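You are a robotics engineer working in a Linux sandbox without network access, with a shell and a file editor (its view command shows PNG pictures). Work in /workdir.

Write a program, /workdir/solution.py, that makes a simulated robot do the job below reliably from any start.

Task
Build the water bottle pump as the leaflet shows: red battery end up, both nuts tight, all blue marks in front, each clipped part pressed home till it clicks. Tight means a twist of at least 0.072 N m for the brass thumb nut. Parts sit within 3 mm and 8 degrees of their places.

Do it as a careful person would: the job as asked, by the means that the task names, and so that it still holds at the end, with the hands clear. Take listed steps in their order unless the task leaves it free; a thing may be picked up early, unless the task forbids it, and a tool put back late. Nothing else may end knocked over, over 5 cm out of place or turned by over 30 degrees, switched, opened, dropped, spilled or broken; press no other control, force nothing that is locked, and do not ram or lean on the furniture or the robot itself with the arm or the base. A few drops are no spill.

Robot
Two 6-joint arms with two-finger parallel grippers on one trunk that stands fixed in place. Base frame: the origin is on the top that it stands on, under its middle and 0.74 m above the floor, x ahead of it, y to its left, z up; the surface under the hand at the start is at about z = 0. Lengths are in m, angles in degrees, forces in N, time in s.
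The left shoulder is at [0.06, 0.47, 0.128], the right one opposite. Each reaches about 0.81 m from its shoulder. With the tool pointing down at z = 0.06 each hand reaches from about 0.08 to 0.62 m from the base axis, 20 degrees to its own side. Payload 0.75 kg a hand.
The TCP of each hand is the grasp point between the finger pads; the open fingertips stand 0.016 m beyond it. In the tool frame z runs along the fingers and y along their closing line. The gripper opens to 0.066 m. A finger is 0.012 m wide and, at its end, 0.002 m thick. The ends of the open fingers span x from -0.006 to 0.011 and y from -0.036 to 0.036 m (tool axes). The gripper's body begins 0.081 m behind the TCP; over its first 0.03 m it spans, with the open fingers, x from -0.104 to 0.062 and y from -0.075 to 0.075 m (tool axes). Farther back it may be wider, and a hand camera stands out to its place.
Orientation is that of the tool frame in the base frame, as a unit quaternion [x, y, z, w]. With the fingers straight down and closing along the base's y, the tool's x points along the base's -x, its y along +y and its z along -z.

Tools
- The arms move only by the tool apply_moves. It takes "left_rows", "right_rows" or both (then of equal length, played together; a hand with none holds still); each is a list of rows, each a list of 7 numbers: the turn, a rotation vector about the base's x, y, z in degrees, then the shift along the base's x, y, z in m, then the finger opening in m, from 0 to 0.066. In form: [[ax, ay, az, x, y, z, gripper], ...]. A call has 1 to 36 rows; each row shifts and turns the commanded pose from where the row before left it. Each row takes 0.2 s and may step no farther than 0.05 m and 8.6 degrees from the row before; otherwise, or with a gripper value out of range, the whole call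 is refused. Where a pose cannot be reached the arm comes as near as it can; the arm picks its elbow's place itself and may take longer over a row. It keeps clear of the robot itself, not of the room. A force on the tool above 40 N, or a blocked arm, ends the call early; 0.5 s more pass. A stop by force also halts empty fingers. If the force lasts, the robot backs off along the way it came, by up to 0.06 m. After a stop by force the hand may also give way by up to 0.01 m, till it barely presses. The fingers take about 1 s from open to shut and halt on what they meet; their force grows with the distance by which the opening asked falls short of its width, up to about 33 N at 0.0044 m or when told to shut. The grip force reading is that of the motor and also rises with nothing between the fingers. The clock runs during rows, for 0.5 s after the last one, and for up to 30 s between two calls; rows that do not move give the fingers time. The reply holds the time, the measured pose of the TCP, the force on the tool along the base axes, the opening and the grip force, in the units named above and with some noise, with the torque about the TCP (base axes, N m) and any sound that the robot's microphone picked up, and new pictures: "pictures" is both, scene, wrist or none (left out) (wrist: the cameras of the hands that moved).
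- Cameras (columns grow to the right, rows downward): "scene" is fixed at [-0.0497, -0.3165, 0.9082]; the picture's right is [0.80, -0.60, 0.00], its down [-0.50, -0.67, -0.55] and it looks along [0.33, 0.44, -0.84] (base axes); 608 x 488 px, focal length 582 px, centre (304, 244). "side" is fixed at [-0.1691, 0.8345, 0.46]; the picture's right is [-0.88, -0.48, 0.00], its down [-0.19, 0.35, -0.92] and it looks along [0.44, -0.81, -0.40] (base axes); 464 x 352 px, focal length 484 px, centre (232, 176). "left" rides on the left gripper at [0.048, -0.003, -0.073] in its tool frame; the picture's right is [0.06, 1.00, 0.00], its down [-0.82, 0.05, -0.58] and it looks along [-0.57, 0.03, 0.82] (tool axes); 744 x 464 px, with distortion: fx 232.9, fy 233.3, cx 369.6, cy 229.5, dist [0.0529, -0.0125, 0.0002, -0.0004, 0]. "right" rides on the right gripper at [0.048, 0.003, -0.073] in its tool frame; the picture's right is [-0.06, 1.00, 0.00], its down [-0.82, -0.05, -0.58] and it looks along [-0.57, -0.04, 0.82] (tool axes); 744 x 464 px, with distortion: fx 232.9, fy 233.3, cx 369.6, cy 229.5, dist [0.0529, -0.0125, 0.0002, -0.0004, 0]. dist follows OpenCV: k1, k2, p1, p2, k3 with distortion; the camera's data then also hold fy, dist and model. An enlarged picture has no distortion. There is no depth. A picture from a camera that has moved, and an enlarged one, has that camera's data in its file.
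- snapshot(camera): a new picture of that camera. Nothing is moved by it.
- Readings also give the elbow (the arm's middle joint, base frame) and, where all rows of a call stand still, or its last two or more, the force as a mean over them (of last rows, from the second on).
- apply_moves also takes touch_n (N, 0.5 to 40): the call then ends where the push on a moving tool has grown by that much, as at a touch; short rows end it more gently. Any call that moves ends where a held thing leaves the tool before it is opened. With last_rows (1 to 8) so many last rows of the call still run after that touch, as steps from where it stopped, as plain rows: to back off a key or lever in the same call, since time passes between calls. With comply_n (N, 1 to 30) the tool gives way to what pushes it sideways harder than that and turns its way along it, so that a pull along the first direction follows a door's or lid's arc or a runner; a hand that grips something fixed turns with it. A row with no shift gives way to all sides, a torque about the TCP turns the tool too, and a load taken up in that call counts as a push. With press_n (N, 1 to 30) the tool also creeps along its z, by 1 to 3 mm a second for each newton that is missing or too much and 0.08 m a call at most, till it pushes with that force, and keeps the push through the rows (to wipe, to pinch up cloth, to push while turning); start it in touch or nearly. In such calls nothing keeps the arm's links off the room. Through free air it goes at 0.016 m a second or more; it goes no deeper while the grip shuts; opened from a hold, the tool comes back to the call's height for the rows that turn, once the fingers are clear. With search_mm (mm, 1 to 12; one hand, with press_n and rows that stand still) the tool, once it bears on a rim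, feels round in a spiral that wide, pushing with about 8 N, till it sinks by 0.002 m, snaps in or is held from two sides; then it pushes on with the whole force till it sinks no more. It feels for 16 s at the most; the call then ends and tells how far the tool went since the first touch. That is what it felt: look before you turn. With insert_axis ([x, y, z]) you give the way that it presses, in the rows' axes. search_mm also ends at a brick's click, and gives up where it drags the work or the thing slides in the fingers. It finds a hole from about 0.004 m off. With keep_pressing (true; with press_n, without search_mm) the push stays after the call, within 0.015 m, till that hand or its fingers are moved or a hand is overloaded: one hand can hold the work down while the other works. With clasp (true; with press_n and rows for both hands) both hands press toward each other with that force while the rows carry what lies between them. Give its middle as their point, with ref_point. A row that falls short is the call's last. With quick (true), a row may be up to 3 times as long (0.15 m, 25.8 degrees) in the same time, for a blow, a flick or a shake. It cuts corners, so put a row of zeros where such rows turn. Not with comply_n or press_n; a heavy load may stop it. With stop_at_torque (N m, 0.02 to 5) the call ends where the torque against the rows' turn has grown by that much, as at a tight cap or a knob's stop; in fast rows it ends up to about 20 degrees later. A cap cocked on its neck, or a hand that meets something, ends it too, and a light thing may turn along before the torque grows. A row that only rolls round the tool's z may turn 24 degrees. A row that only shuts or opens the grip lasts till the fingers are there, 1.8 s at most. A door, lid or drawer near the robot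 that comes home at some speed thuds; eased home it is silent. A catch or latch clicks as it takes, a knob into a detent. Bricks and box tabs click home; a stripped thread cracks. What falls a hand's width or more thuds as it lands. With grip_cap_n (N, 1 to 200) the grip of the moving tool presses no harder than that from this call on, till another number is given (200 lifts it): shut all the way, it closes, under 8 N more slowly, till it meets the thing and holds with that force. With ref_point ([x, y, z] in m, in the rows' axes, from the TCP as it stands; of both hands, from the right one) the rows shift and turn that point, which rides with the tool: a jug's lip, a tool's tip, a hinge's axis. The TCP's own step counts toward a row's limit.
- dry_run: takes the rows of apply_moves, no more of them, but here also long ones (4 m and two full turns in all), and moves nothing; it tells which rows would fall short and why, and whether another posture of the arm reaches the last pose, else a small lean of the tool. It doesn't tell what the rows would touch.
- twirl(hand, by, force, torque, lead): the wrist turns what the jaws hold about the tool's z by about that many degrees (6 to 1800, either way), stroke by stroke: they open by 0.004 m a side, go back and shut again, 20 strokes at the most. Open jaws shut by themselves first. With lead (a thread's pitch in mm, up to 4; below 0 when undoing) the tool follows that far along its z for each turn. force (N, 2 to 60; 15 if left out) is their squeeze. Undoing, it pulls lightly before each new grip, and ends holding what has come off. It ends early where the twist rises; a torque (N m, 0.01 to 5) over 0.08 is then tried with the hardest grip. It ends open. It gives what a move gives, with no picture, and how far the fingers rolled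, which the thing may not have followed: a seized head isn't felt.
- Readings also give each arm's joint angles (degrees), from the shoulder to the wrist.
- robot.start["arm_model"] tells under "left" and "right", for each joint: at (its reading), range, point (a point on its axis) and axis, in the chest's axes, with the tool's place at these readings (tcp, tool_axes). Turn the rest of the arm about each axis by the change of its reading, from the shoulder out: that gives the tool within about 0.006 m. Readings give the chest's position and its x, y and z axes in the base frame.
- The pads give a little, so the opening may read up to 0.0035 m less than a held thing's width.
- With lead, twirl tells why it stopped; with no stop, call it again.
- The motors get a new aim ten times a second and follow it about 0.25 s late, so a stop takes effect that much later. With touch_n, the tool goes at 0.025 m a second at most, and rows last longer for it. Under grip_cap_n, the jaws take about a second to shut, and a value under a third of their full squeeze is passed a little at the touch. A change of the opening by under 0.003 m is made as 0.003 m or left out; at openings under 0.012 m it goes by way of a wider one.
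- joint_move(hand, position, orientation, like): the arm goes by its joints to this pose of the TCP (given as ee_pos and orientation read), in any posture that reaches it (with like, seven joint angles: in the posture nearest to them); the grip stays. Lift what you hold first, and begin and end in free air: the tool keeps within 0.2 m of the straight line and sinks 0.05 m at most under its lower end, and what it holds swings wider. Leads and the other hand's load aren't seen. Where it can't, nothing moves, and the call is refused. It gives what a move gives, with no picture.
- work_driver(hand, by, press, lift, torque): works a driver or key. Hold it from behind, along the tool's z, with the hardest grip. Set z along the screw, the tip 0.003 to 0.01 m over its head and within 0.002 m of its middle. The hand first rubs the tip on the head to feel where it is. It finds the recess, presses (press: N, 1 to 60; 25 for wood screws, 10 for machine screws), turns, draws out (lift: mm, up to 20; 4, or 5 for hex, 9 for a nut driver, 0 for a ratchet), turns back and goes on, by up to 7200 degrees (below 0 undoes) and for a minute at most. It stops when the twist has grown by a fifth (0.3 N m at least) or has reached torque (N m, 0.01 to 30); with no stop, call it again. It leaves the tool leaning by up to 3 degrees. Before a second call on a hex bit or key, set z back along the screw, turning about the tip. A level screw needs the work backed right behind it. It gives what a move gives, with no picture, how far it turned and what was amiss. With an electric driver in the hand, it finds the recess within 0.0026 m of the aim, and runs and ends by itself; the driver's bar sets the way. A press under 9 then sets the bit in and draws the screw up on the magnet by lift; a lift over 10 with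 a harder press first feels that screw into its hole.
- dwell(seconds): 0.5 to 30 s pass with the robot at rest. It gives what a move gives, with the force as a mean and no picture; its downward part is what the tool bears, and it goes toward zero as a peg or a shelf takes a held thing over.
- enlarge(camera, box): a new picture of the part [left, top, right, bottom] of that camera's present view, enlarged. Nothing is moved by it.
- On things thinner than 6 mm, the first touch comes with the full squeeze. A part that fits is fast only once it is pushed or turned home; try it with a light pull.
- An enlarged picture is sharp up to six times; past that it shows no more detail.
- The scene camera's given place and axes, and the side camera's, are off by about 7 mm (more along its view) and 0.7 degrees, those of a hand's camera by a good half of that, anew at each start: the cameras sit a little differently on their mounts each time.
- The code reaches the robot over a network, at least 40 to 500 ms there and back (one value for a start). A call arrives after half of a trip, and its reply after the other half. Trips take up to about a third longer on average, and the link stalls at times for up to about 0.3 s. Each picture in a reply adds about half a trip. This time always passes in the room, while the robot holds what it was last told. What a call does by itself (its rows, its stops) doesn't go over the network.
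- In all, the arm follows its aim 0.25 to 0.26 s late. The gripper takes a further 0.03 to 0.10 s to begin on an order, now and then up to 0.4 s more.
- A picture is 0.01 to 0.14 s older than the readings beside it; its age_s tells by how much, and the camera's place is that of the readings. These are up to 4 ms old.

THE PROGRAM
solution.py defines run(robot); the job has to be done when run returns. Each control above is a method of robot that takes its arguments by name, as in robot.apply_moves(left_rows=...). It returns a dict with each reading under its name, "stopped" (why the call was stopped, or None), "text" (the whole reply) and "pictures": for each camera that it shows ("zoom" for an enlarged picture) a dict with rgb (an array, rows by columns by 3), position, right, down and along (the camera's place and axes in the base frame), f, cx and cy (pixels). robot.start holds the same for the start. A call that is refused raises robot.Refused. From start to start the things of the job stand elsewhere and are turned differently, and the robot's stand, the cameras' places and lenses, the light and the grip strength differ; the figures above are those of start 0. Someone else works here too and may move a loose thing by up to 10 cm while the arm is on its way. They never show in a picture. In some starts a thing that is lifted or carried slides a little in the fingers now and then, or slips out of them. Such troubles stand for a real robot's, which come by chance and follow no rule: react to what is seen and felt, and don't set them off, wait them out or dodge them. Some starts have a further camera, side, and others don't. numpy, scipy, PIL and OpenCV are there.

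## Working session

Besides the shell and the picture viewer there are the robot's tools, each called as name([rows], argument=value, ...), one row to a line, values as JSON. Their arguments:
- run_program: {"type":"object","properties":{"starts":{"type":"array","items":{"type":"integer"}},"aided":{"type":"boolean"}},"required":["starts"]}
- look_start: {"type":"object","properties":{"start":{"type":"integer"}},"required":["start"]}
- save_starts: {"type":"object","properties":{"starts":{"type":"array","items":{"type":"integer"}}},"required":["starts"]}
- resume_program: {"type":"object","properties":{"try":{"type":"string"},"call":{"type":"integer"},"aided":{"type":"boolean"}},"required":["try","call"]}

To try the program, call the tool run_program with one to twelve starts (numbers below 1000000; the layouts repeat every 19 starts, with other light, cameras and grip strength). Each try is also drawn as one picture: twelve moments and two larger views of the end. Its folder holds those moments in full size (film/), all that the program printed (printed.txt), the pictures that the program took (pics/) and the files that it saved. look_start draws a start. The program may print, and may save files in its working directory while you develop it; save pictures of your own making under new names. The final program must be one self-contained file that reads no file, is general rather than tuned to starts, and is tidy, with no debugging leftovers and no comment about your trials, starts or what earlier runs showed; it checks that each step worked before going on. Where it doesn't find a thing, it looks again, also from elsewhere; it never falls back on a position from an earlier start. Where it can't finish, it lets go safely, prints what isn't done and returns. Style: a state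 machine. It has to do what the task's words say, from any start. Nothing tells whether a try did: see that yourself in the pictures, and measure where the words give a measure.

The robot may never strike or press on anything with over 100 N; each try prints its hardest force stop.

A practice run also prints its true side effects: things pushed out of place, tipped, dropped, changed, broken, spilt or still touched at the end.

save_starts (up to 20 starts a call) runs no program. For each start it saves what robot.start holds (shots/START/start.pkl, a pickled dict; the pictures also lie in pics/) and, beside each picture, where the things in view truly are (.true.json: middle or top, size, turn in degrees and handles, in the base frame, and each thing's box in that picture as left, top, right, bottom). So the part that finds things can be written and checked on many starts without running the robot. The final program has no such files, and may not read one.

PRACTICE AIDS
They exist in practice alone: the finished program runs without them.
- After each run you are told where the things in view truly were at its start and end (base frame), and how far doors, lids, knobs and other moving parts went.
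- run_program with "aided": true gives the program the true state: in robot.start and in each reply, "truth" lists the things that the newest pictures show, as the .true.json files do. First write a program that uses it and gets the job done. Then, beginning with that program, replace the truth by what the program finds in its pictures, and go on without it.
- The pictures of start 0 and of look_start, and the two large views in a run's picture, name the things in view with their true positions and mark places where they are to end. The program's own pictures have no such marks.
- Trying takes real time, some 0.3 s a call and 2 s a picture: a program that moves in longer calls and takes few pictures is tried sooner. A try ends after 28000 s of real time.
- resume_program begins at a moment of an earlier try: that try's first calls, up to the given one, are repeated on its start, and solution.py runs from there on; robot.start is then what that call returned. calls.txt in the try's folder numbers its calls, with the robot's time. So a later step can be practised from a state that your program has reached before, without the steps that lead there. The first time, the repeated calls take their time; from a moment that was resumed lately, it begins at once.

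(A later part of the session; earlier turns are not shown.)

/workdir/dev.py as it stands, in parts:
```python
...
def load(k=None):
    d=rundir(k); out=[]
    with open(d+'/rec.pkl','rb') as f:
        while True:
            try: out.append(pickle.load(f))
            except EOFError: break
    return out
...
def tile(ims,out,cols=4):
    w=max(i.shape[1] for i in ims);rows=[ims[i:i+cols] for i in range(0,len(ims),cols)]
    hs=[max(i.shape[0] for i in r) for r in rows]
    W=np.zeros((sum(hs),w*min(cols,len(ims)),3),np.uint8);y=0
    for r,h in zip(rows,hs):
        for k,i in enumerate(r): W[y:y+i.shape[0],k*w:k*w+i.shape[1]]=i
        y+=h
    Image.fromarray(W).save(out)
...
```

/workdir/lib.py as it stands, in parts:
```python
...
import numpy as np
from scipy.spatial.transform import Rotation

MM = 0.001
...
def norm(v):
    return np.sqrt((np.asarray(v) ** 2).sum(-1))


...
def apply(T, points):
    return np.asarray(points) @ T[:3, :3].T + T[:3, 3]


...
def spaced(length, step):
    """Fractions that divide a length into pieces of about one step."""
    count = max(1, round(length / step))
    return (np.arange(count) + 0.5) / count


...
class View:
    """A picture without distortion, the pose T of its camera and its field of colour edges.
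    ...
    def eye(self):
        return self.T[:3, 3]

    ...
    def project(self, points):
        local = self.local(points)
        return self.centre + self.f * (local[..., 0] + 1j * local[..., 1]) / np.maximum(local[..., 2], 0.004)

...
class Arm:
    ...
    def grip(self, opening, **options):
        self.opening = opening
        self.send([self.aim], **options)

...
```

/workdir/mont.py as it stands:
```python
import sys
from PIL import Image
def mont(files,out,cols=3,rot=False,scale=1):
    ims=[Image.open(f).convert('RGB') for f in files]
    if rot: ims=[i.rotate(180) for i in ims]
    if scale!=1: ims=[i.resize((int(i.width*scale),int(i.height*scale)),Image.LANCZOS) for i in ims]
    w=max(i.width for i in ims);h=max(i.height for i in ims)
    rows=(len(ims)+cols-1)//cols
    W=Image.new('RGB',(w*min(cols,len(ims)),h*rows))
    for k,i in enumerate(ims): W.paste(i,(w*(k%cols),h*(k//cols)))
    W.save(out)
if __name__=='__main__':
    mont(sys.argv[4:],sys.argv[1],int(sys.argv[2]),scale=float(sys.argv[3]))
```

```bash
cd /workdir && ls runs/002_start0/pics/*.png | head -50; ls runs/005_start1/pics/*.png | wc -l; cat runs/011_start5/log.txt | tail -45 | cut -c1-200; nproc; free -g
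```

```text
runs/002_start0/pics/000_left.png
runs/002_start0/pics/000_right.png
runs/002_start0/pics/000_scene.png
runs/002_start0/pics/000_side.png
runs/002_start0/pics/001_zoom.png
runs/002_start0/pics/002_zoom.png
runs/002_start0/pics/003_zoom.png
runs/002_start0/pics/004_zoom.png
runs/002_start0/pics/005_zoom.png
runs/002_start0/pics/006_zoom.png
runs/002_start0/pics/007_zoom.png
runs/002_start0/pics/008_zoom.png
runs/002_start0/pics/009_zoom.png
runs/002_start0/pics/010_zoom.png
152
left 0 76.5 0.4349 682 [-1.29, 0.42, -0.14, 5.45, -19.19, 13.55] [0.14, 0.13, 0.07, 0.07, 0.14, 0.36]
left 1 75.9 0.3566 690 [-5.02, 2.5, 0.96, 16.94, -19.91, 10.28] [0.05, 0.1, 0.04, 0.1, 0.17, 0.32]
left 2 71.3 0.3729 646 [-0.04, -1.69, 0.6, 8.39, -15.88, 8.4] [0.15, 0.15, 0.06, 0.11, 0.15, 0.39]
left 3 67.9 0.4016 638 [0.08, 1.11, -0.19, 2.78, -12.58, 11.37] [0.12, 0.14, 0.09, 0.07, 0.12, 0.32]
left 4 68.6 0.4162 688 [-1.11, 0.32, -0.0, 1.71, -14.37, 5.24] [0.1, 0.17, 0.08, 0.08, 0.09, 0.31]
left 5 67.8 0.4155 672 [-1.29, 0.47, -0.12, 4.88, -13.86, 10.06] [0.1, 0.16, 0.08, 0.07, 0.1, 0.29]
left 6 68.2 0.4175 684 [-0.83, 0.33, 0.01, 2.81, -14.49, 4.31] [0.1, 0.17, 0.08, 0.08, 0.09, 0.31]
left 7 67.8 0.4745 680 [-0.86, 0.79, -0.53, -0.09, -13.12, -2.66] [0.08, 0.17, 0.07, 0.09, 0.09, 0.28]
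left 8 26.8 0.4697 585 [-0.52, -2.01, 1.35, 13.99, 8.5, 18.04] [0.09, 0.07, 0.08, 0.13, 0.41, 0.27]
left 9 12.1 0.7339 663 [0.14, 1.51, -0.05, 4.32, 0.45, 2.78] [0.08, 0.07, 0.06, 0.08, 0.04, 0.25]
left 10 2.1 0.7471 691 [-0.57, -0.88, 0.14, -1.2, 0.95, -2.69] [0.08, 0.08, 0.11, 0.22, 0.14, 0.28]
left 11 1.5 0.6938 606 [0.41, 0.46, 0.09, -1.71, 2.19, -1.85] [0.05, 0.06, 0.04, 0.13, 0.16, 0.21]
left 12 1.3 0.7211 641 [-0.88, 1.26, -0.53, 1.1, -0.16, 1.72] [0.07, 0.07, 0.08, 0.13, 0.05, 0.23]
left 13 1.2 0.7026 618 [-0.8, 0.38, 0.16, -1.47, -0.15, 0.67] [0.16, 0.05, 0.06, 0.03, 0.19, 0.29]
[-0.23, 0.31, 0.36, 3.33, 1.32, -1.1, -0.29, -0.38, -0.63, -7.28, -7.16, -3.12, 0.14, -0.19, -0.04, 0.2, 6.78, 3.28]
[0.83, 0.12, 0.06, 0.02, 0.04, 0.51, 0.13, 0.09, 0.84, 0.81, 0.61, 0.62, 0.06, 0.06, 0.49, 0.36, 0.55, 0.36]
right 0 80.6 0.4443 691 [3.83, 3.27, -3.55, -5.34, 10.88, -0.93] [0.18, 0.17, 0.08, 0.12, 0.39, 0.74]
right 1 80.6 0.4186 692 [2.6, 2.88, -3.64, -6.08, 7.4, -4.77] [0.15, 0.15, 0.09, 0.11, 0.35, 0.71]
right 2 75.1 0.3999 690 [-3.99, 5.56, -4.43, -5.09, -2.23, 10.17] [0.16, 0.14, 0.12, 0.07, 0.26, 0.57]
right 3 74.2 0.2576 686 [4.11, 5.58, -10.34, 5.03, -5.64, 29.16] [0.16, 0.15, 0.14, 0.14, 0.38, 0.58]
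right 4 78.8 0.2607 685 [-4.46, 0.81, -6.35, -4.92, 2.99, 12.96] [0.18, 0.2, 0.12, 0.09, 0.46, 0.8]
right 5 73.9 0.2608 692 [-4.32, 0.16, -5.46, -3.67, -1.36, 8.0] [0.18, 0.18, 0.16, 0.1, 0.3, 0.66]
right 6 84.9 0.2708 683 [0.69, 2.21, -0.58, 2.47, 7.61, 17.22] [0.12, 0.16, 0.1, 0.29, 0.78, 0.74]
right 7 80.8 0.2822 668 [-2.9, -1.21, -5.6, -2.89, -0.72, 13.18] [0.15, 0.2, 0.15, 0.2, 0.54, 0.8]
right 8 73.5 0.3257 686 [-3.25, 1.91, -5.46, -1.98, -6.43, 5.59] [0.14, 0.15, 0.13, 0.08, 0.23, 0.51]
right 9 74.4 0.2947 688 [-0.13, 1.2, -1.57, -1.77, -2.55, 3.95] [0.16, 0.17, 0.13, 0.1, 0.34, 0.7]
right 10 77.5 0.2949 691 [0.01, 2.32, -1.18, -0.72, 0.04, 8.06] [0.17, 0.18, 0.11, 0.14, 0.45, 0.85]
right 11 72.0 0.2549 690 [-4.37, 0.66, -5.52, -5.63, -2.25, 1.64] [0.16, 0.22, 0.16, 0.11, 0.2, 0.59]
right 12 77.2 0.3258 711 [2.12, 4.04, -9.55, -12.15, -6.89, 5.63] [0.16, 0.25, 0.19, 0.23, 0.18, 0.61]
right 13 77.3 0.3541 715 [1.19, -0.64, -1.08, -4.38, -4.18, -8.19] [0.17, 0.24, 0.13, 0.26, 0.19, 0.69]
[0.0, 0.0, 0.0, 0.0, 0.0, 0.0, 0.0, 0.0, 0.0, 0.0, 0.0, 0.0, 0.0, 0.0, 0.0, 0.0, 0.0, 0.0]
[1.0, 0.6, 0.6, 3.0, 3.0, 3.0, 0.4, 0.4, 1.5, 15.0, 15.0, 5.0, 0.5, 0.5, 0.5, 5.0, 5.0, 5.0]
[3.6427, -24.4626, 97.8422, 69.8126, 92.328, -73.1515] 0.5877
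[50.8638, -1.9899, 96.1293, 64.0594, 41.2659, -72.6427] 0.5457
{'joint_move': [2, 1.48], 'apply_moves': [76, 111.65], 'enlarge': [76, 39.73]}
2
               total        used        free      shared  buff/cache   available
Mem:               3           0           3           0           0           3
Swap:              0           0           0
```

```bash
cd /workdir && python3 mont.py v/a.png 2 1 runs/002_start0/pics/00[2-7]_zoom.png
```

```text
(no output)
```

View /workdir/v/a.png

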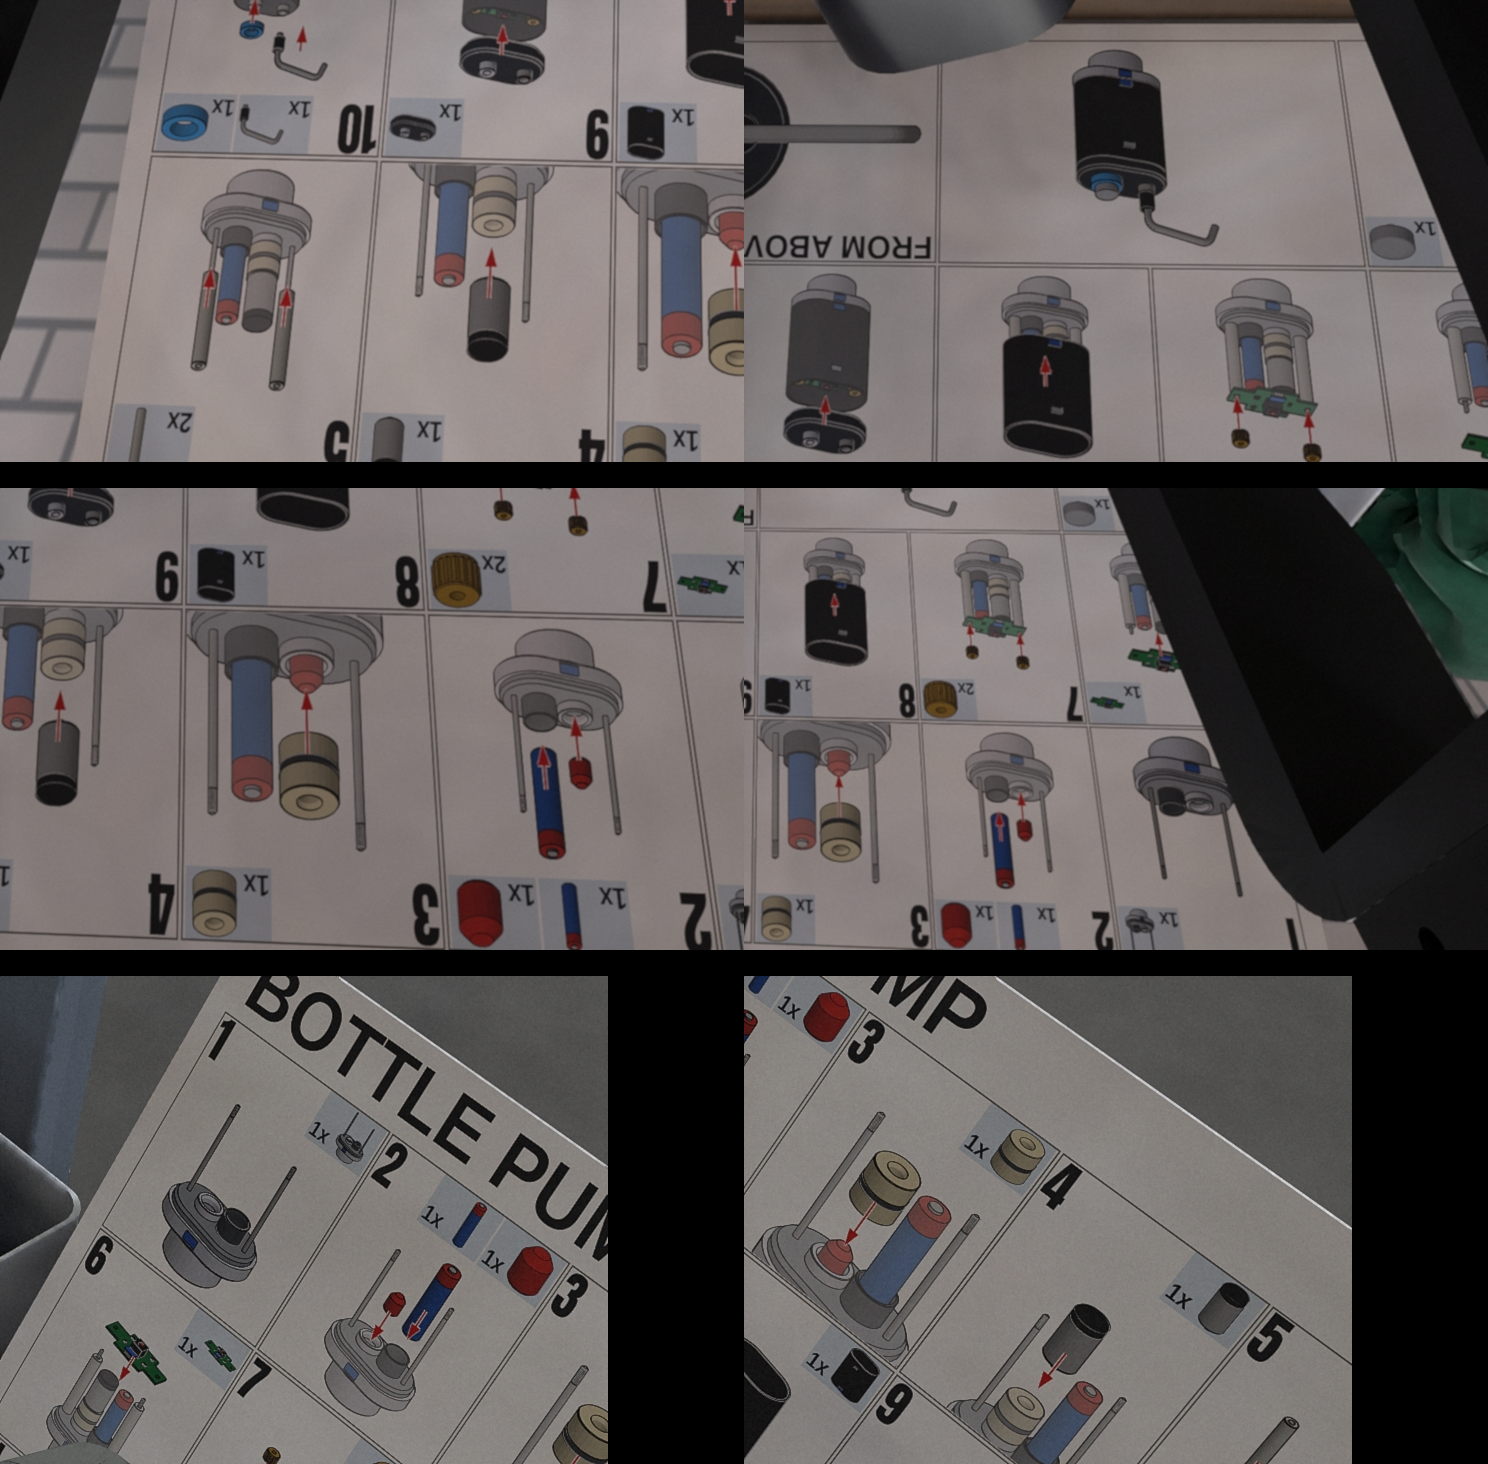

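```bash
cd /workdir && cat t9.py | head -60; python3 mont.py v/a.png 2 1 shots/1/pics/*left.png shots/1/pics/*right.png shots/1/pics/*scene.png shots/1/pics/*side.png
```

```text
from dev import *
O=pickle.load(open('v/grip.pkl','rb'));V=[View(o[1],o[2]) for o in O]
for i in (0,2,4,6,9,12,15,18,21,24,26): print(i,O[i][0],V[i].eye/MM,O[i][3])
tile([ortho(V[4],np.eye(4),EX,-EZ,(-130,90),(-25,240),.34,20),ortho(V[6],shift(x=.015),EY,-EZ,(-110,110),(-25,240),.34,20),ortho(V[2],shift(x=-.09),EY,-EZ,(-110,110),(-25,240),.34,20),
 ortho(V[18],np.eye(4),EX,-EZ,(-45,45),(-22,90),.14),ortho(V[21],shift(x=.008),EY,-EZ,(-15,75),(-22,90),.14),ortho(V[12],shift(x=-.005),EY,-EZ,(-45,45),(-22,90),.14)],'v/a.png',3)
```

View /workdir/v/a.png

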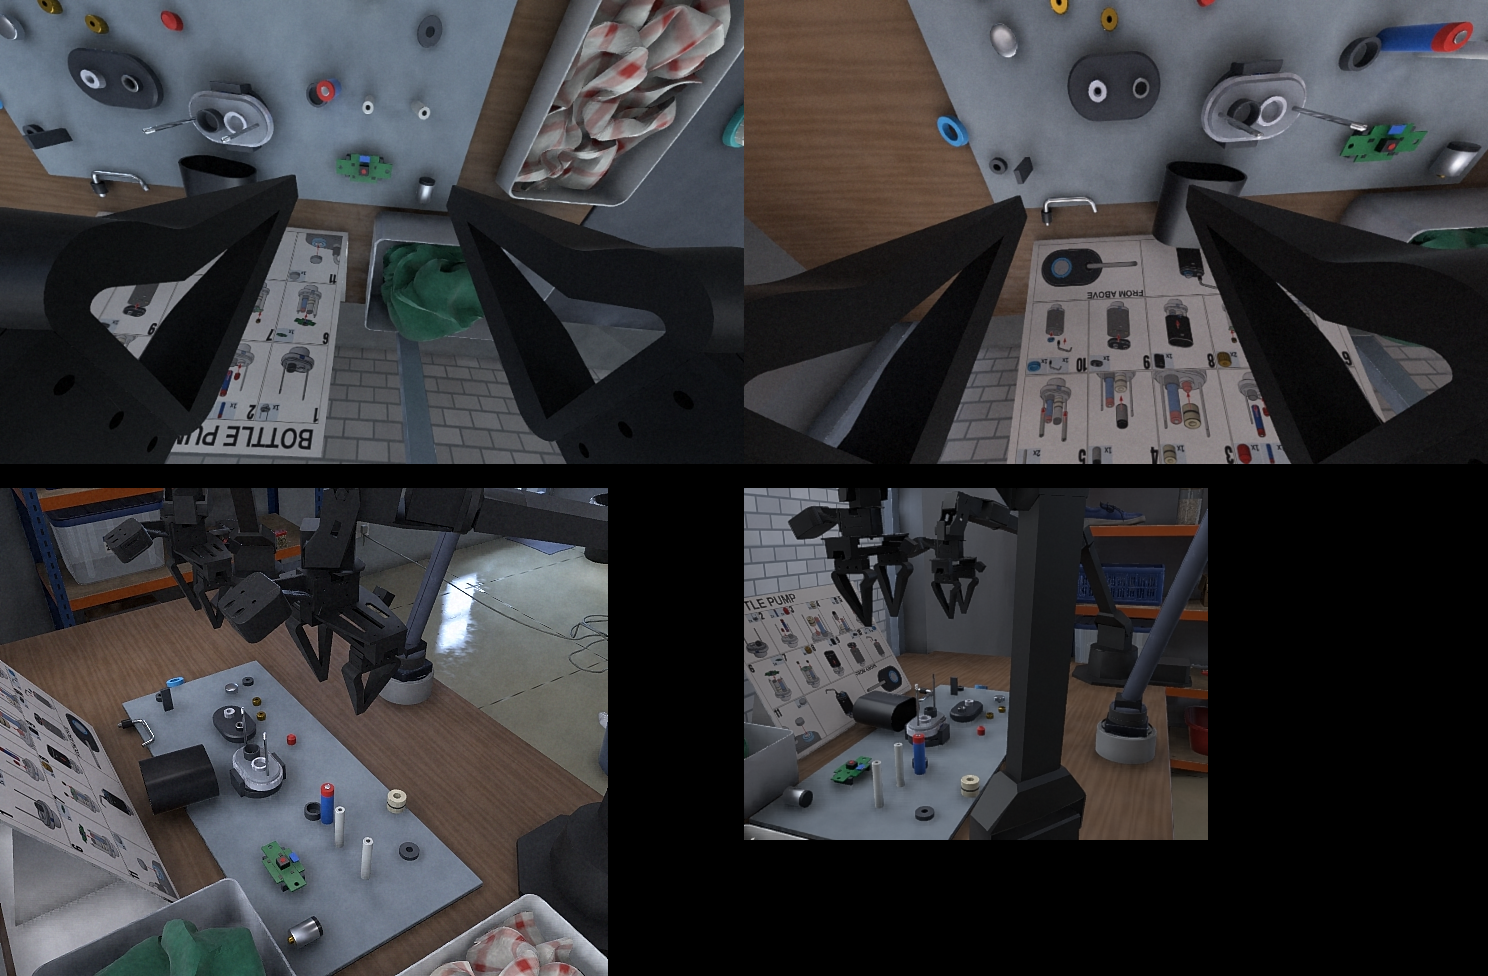

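```bash
cd /workdir && python3 - <<'EOF'
import re
s=open('src/a_geom.py').read()
s=s.replace("from scipy.spatial.transform import Rotation","from scipy.spatial import ConvexHull\nfrom scipy.spatial.transform import Rotation")
open('src/a_geom.py','w').write(s)
s=open('src/b_shapes.py').read()
s+='''

class Hull:
    """A convex thing, given by level slices (z, x from, x to, y from, y to) in mm."""

    def __init__(self, *slices, at=np.eye(4), step=14):
        corners = [(x, y, z) for z, *ends in slices for x in ends[:2] for y in ends[2:]]
        self.corners = apply(at, np.array(corners) * MM)
        faces = ConvexHull(self.corners)
        self.planes = np.unique(faces.equations.round(5), axis=0)
        sides = {tuple(sorted(pair)) for face in faces.simplices for pair in itertools.combinations(face, 2)}
        self.points = np.vstack([self.corners, *(a + np.outer(spaced(norm(b - a), step * MM), b - a)
                                                 for a, b in self.corners[sorted(sides)])])

    def distance(self, points):
        return (points @ self.planes[:, :3].T + self.planes[:, 3]).max(-1)
'''
open('src/b_shapes.py','w').write(s)
EOF
cat src/*.py > lib.py
cat > t1.py <<'EOF'
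from dev import *
O=pickle.load(open('v/grip.pkl','rb'))
FINGER=Hull((15.6,-2.8,7.8,0,2),(0,-10.5,11.5,0,8),(-20,-20,18.5,2,16.5),(-48,-31,28,5,26.5),(-78,-22,19,6,26.5))
ims=[]
for o in O:
    if o[0][0] in('own','tip') and o[0][1] in (.066,.016,0):
        v=View(o[1],o[2]);print(o[0],v.eye/MM,o[3:5])
        im=(255*(v.rgb/255.)**.5).astype(np.uint8)
        for s in(1,-1):
            c=(FINGER.corners+[0,o[0][1]/2,0])*[1,s,1]
            p=v.project(c);h=cv2.convexHull(np.clip(np.c_[p.real,p.imag],-3e4,3e4).astype(np.int32));cv2.polylines(im,[h],True,(255,255,0))
        ims.append(im)
tile(ims,'v/a.png',2)
EOF
python3 t1.py
```

```text
('own', 0.066) [ 48.14   3.43 -70.6 ] (0.066,)
('tip', 0.066) [ 48.14   3.43 -70.6 ] (0.066,)
('own', 0.016) [ 48.14   3.43 -70.6 ] (0.016,)
('tip', 0.016) [ 48.14   3.43 -70.6 ] (0.016,)
('own', 0) [ 48.14   3.43 -70.6 ] (0.0,)
('tip', 0) [ 48.14   3.43 -70.6 ] (0.0,)
```

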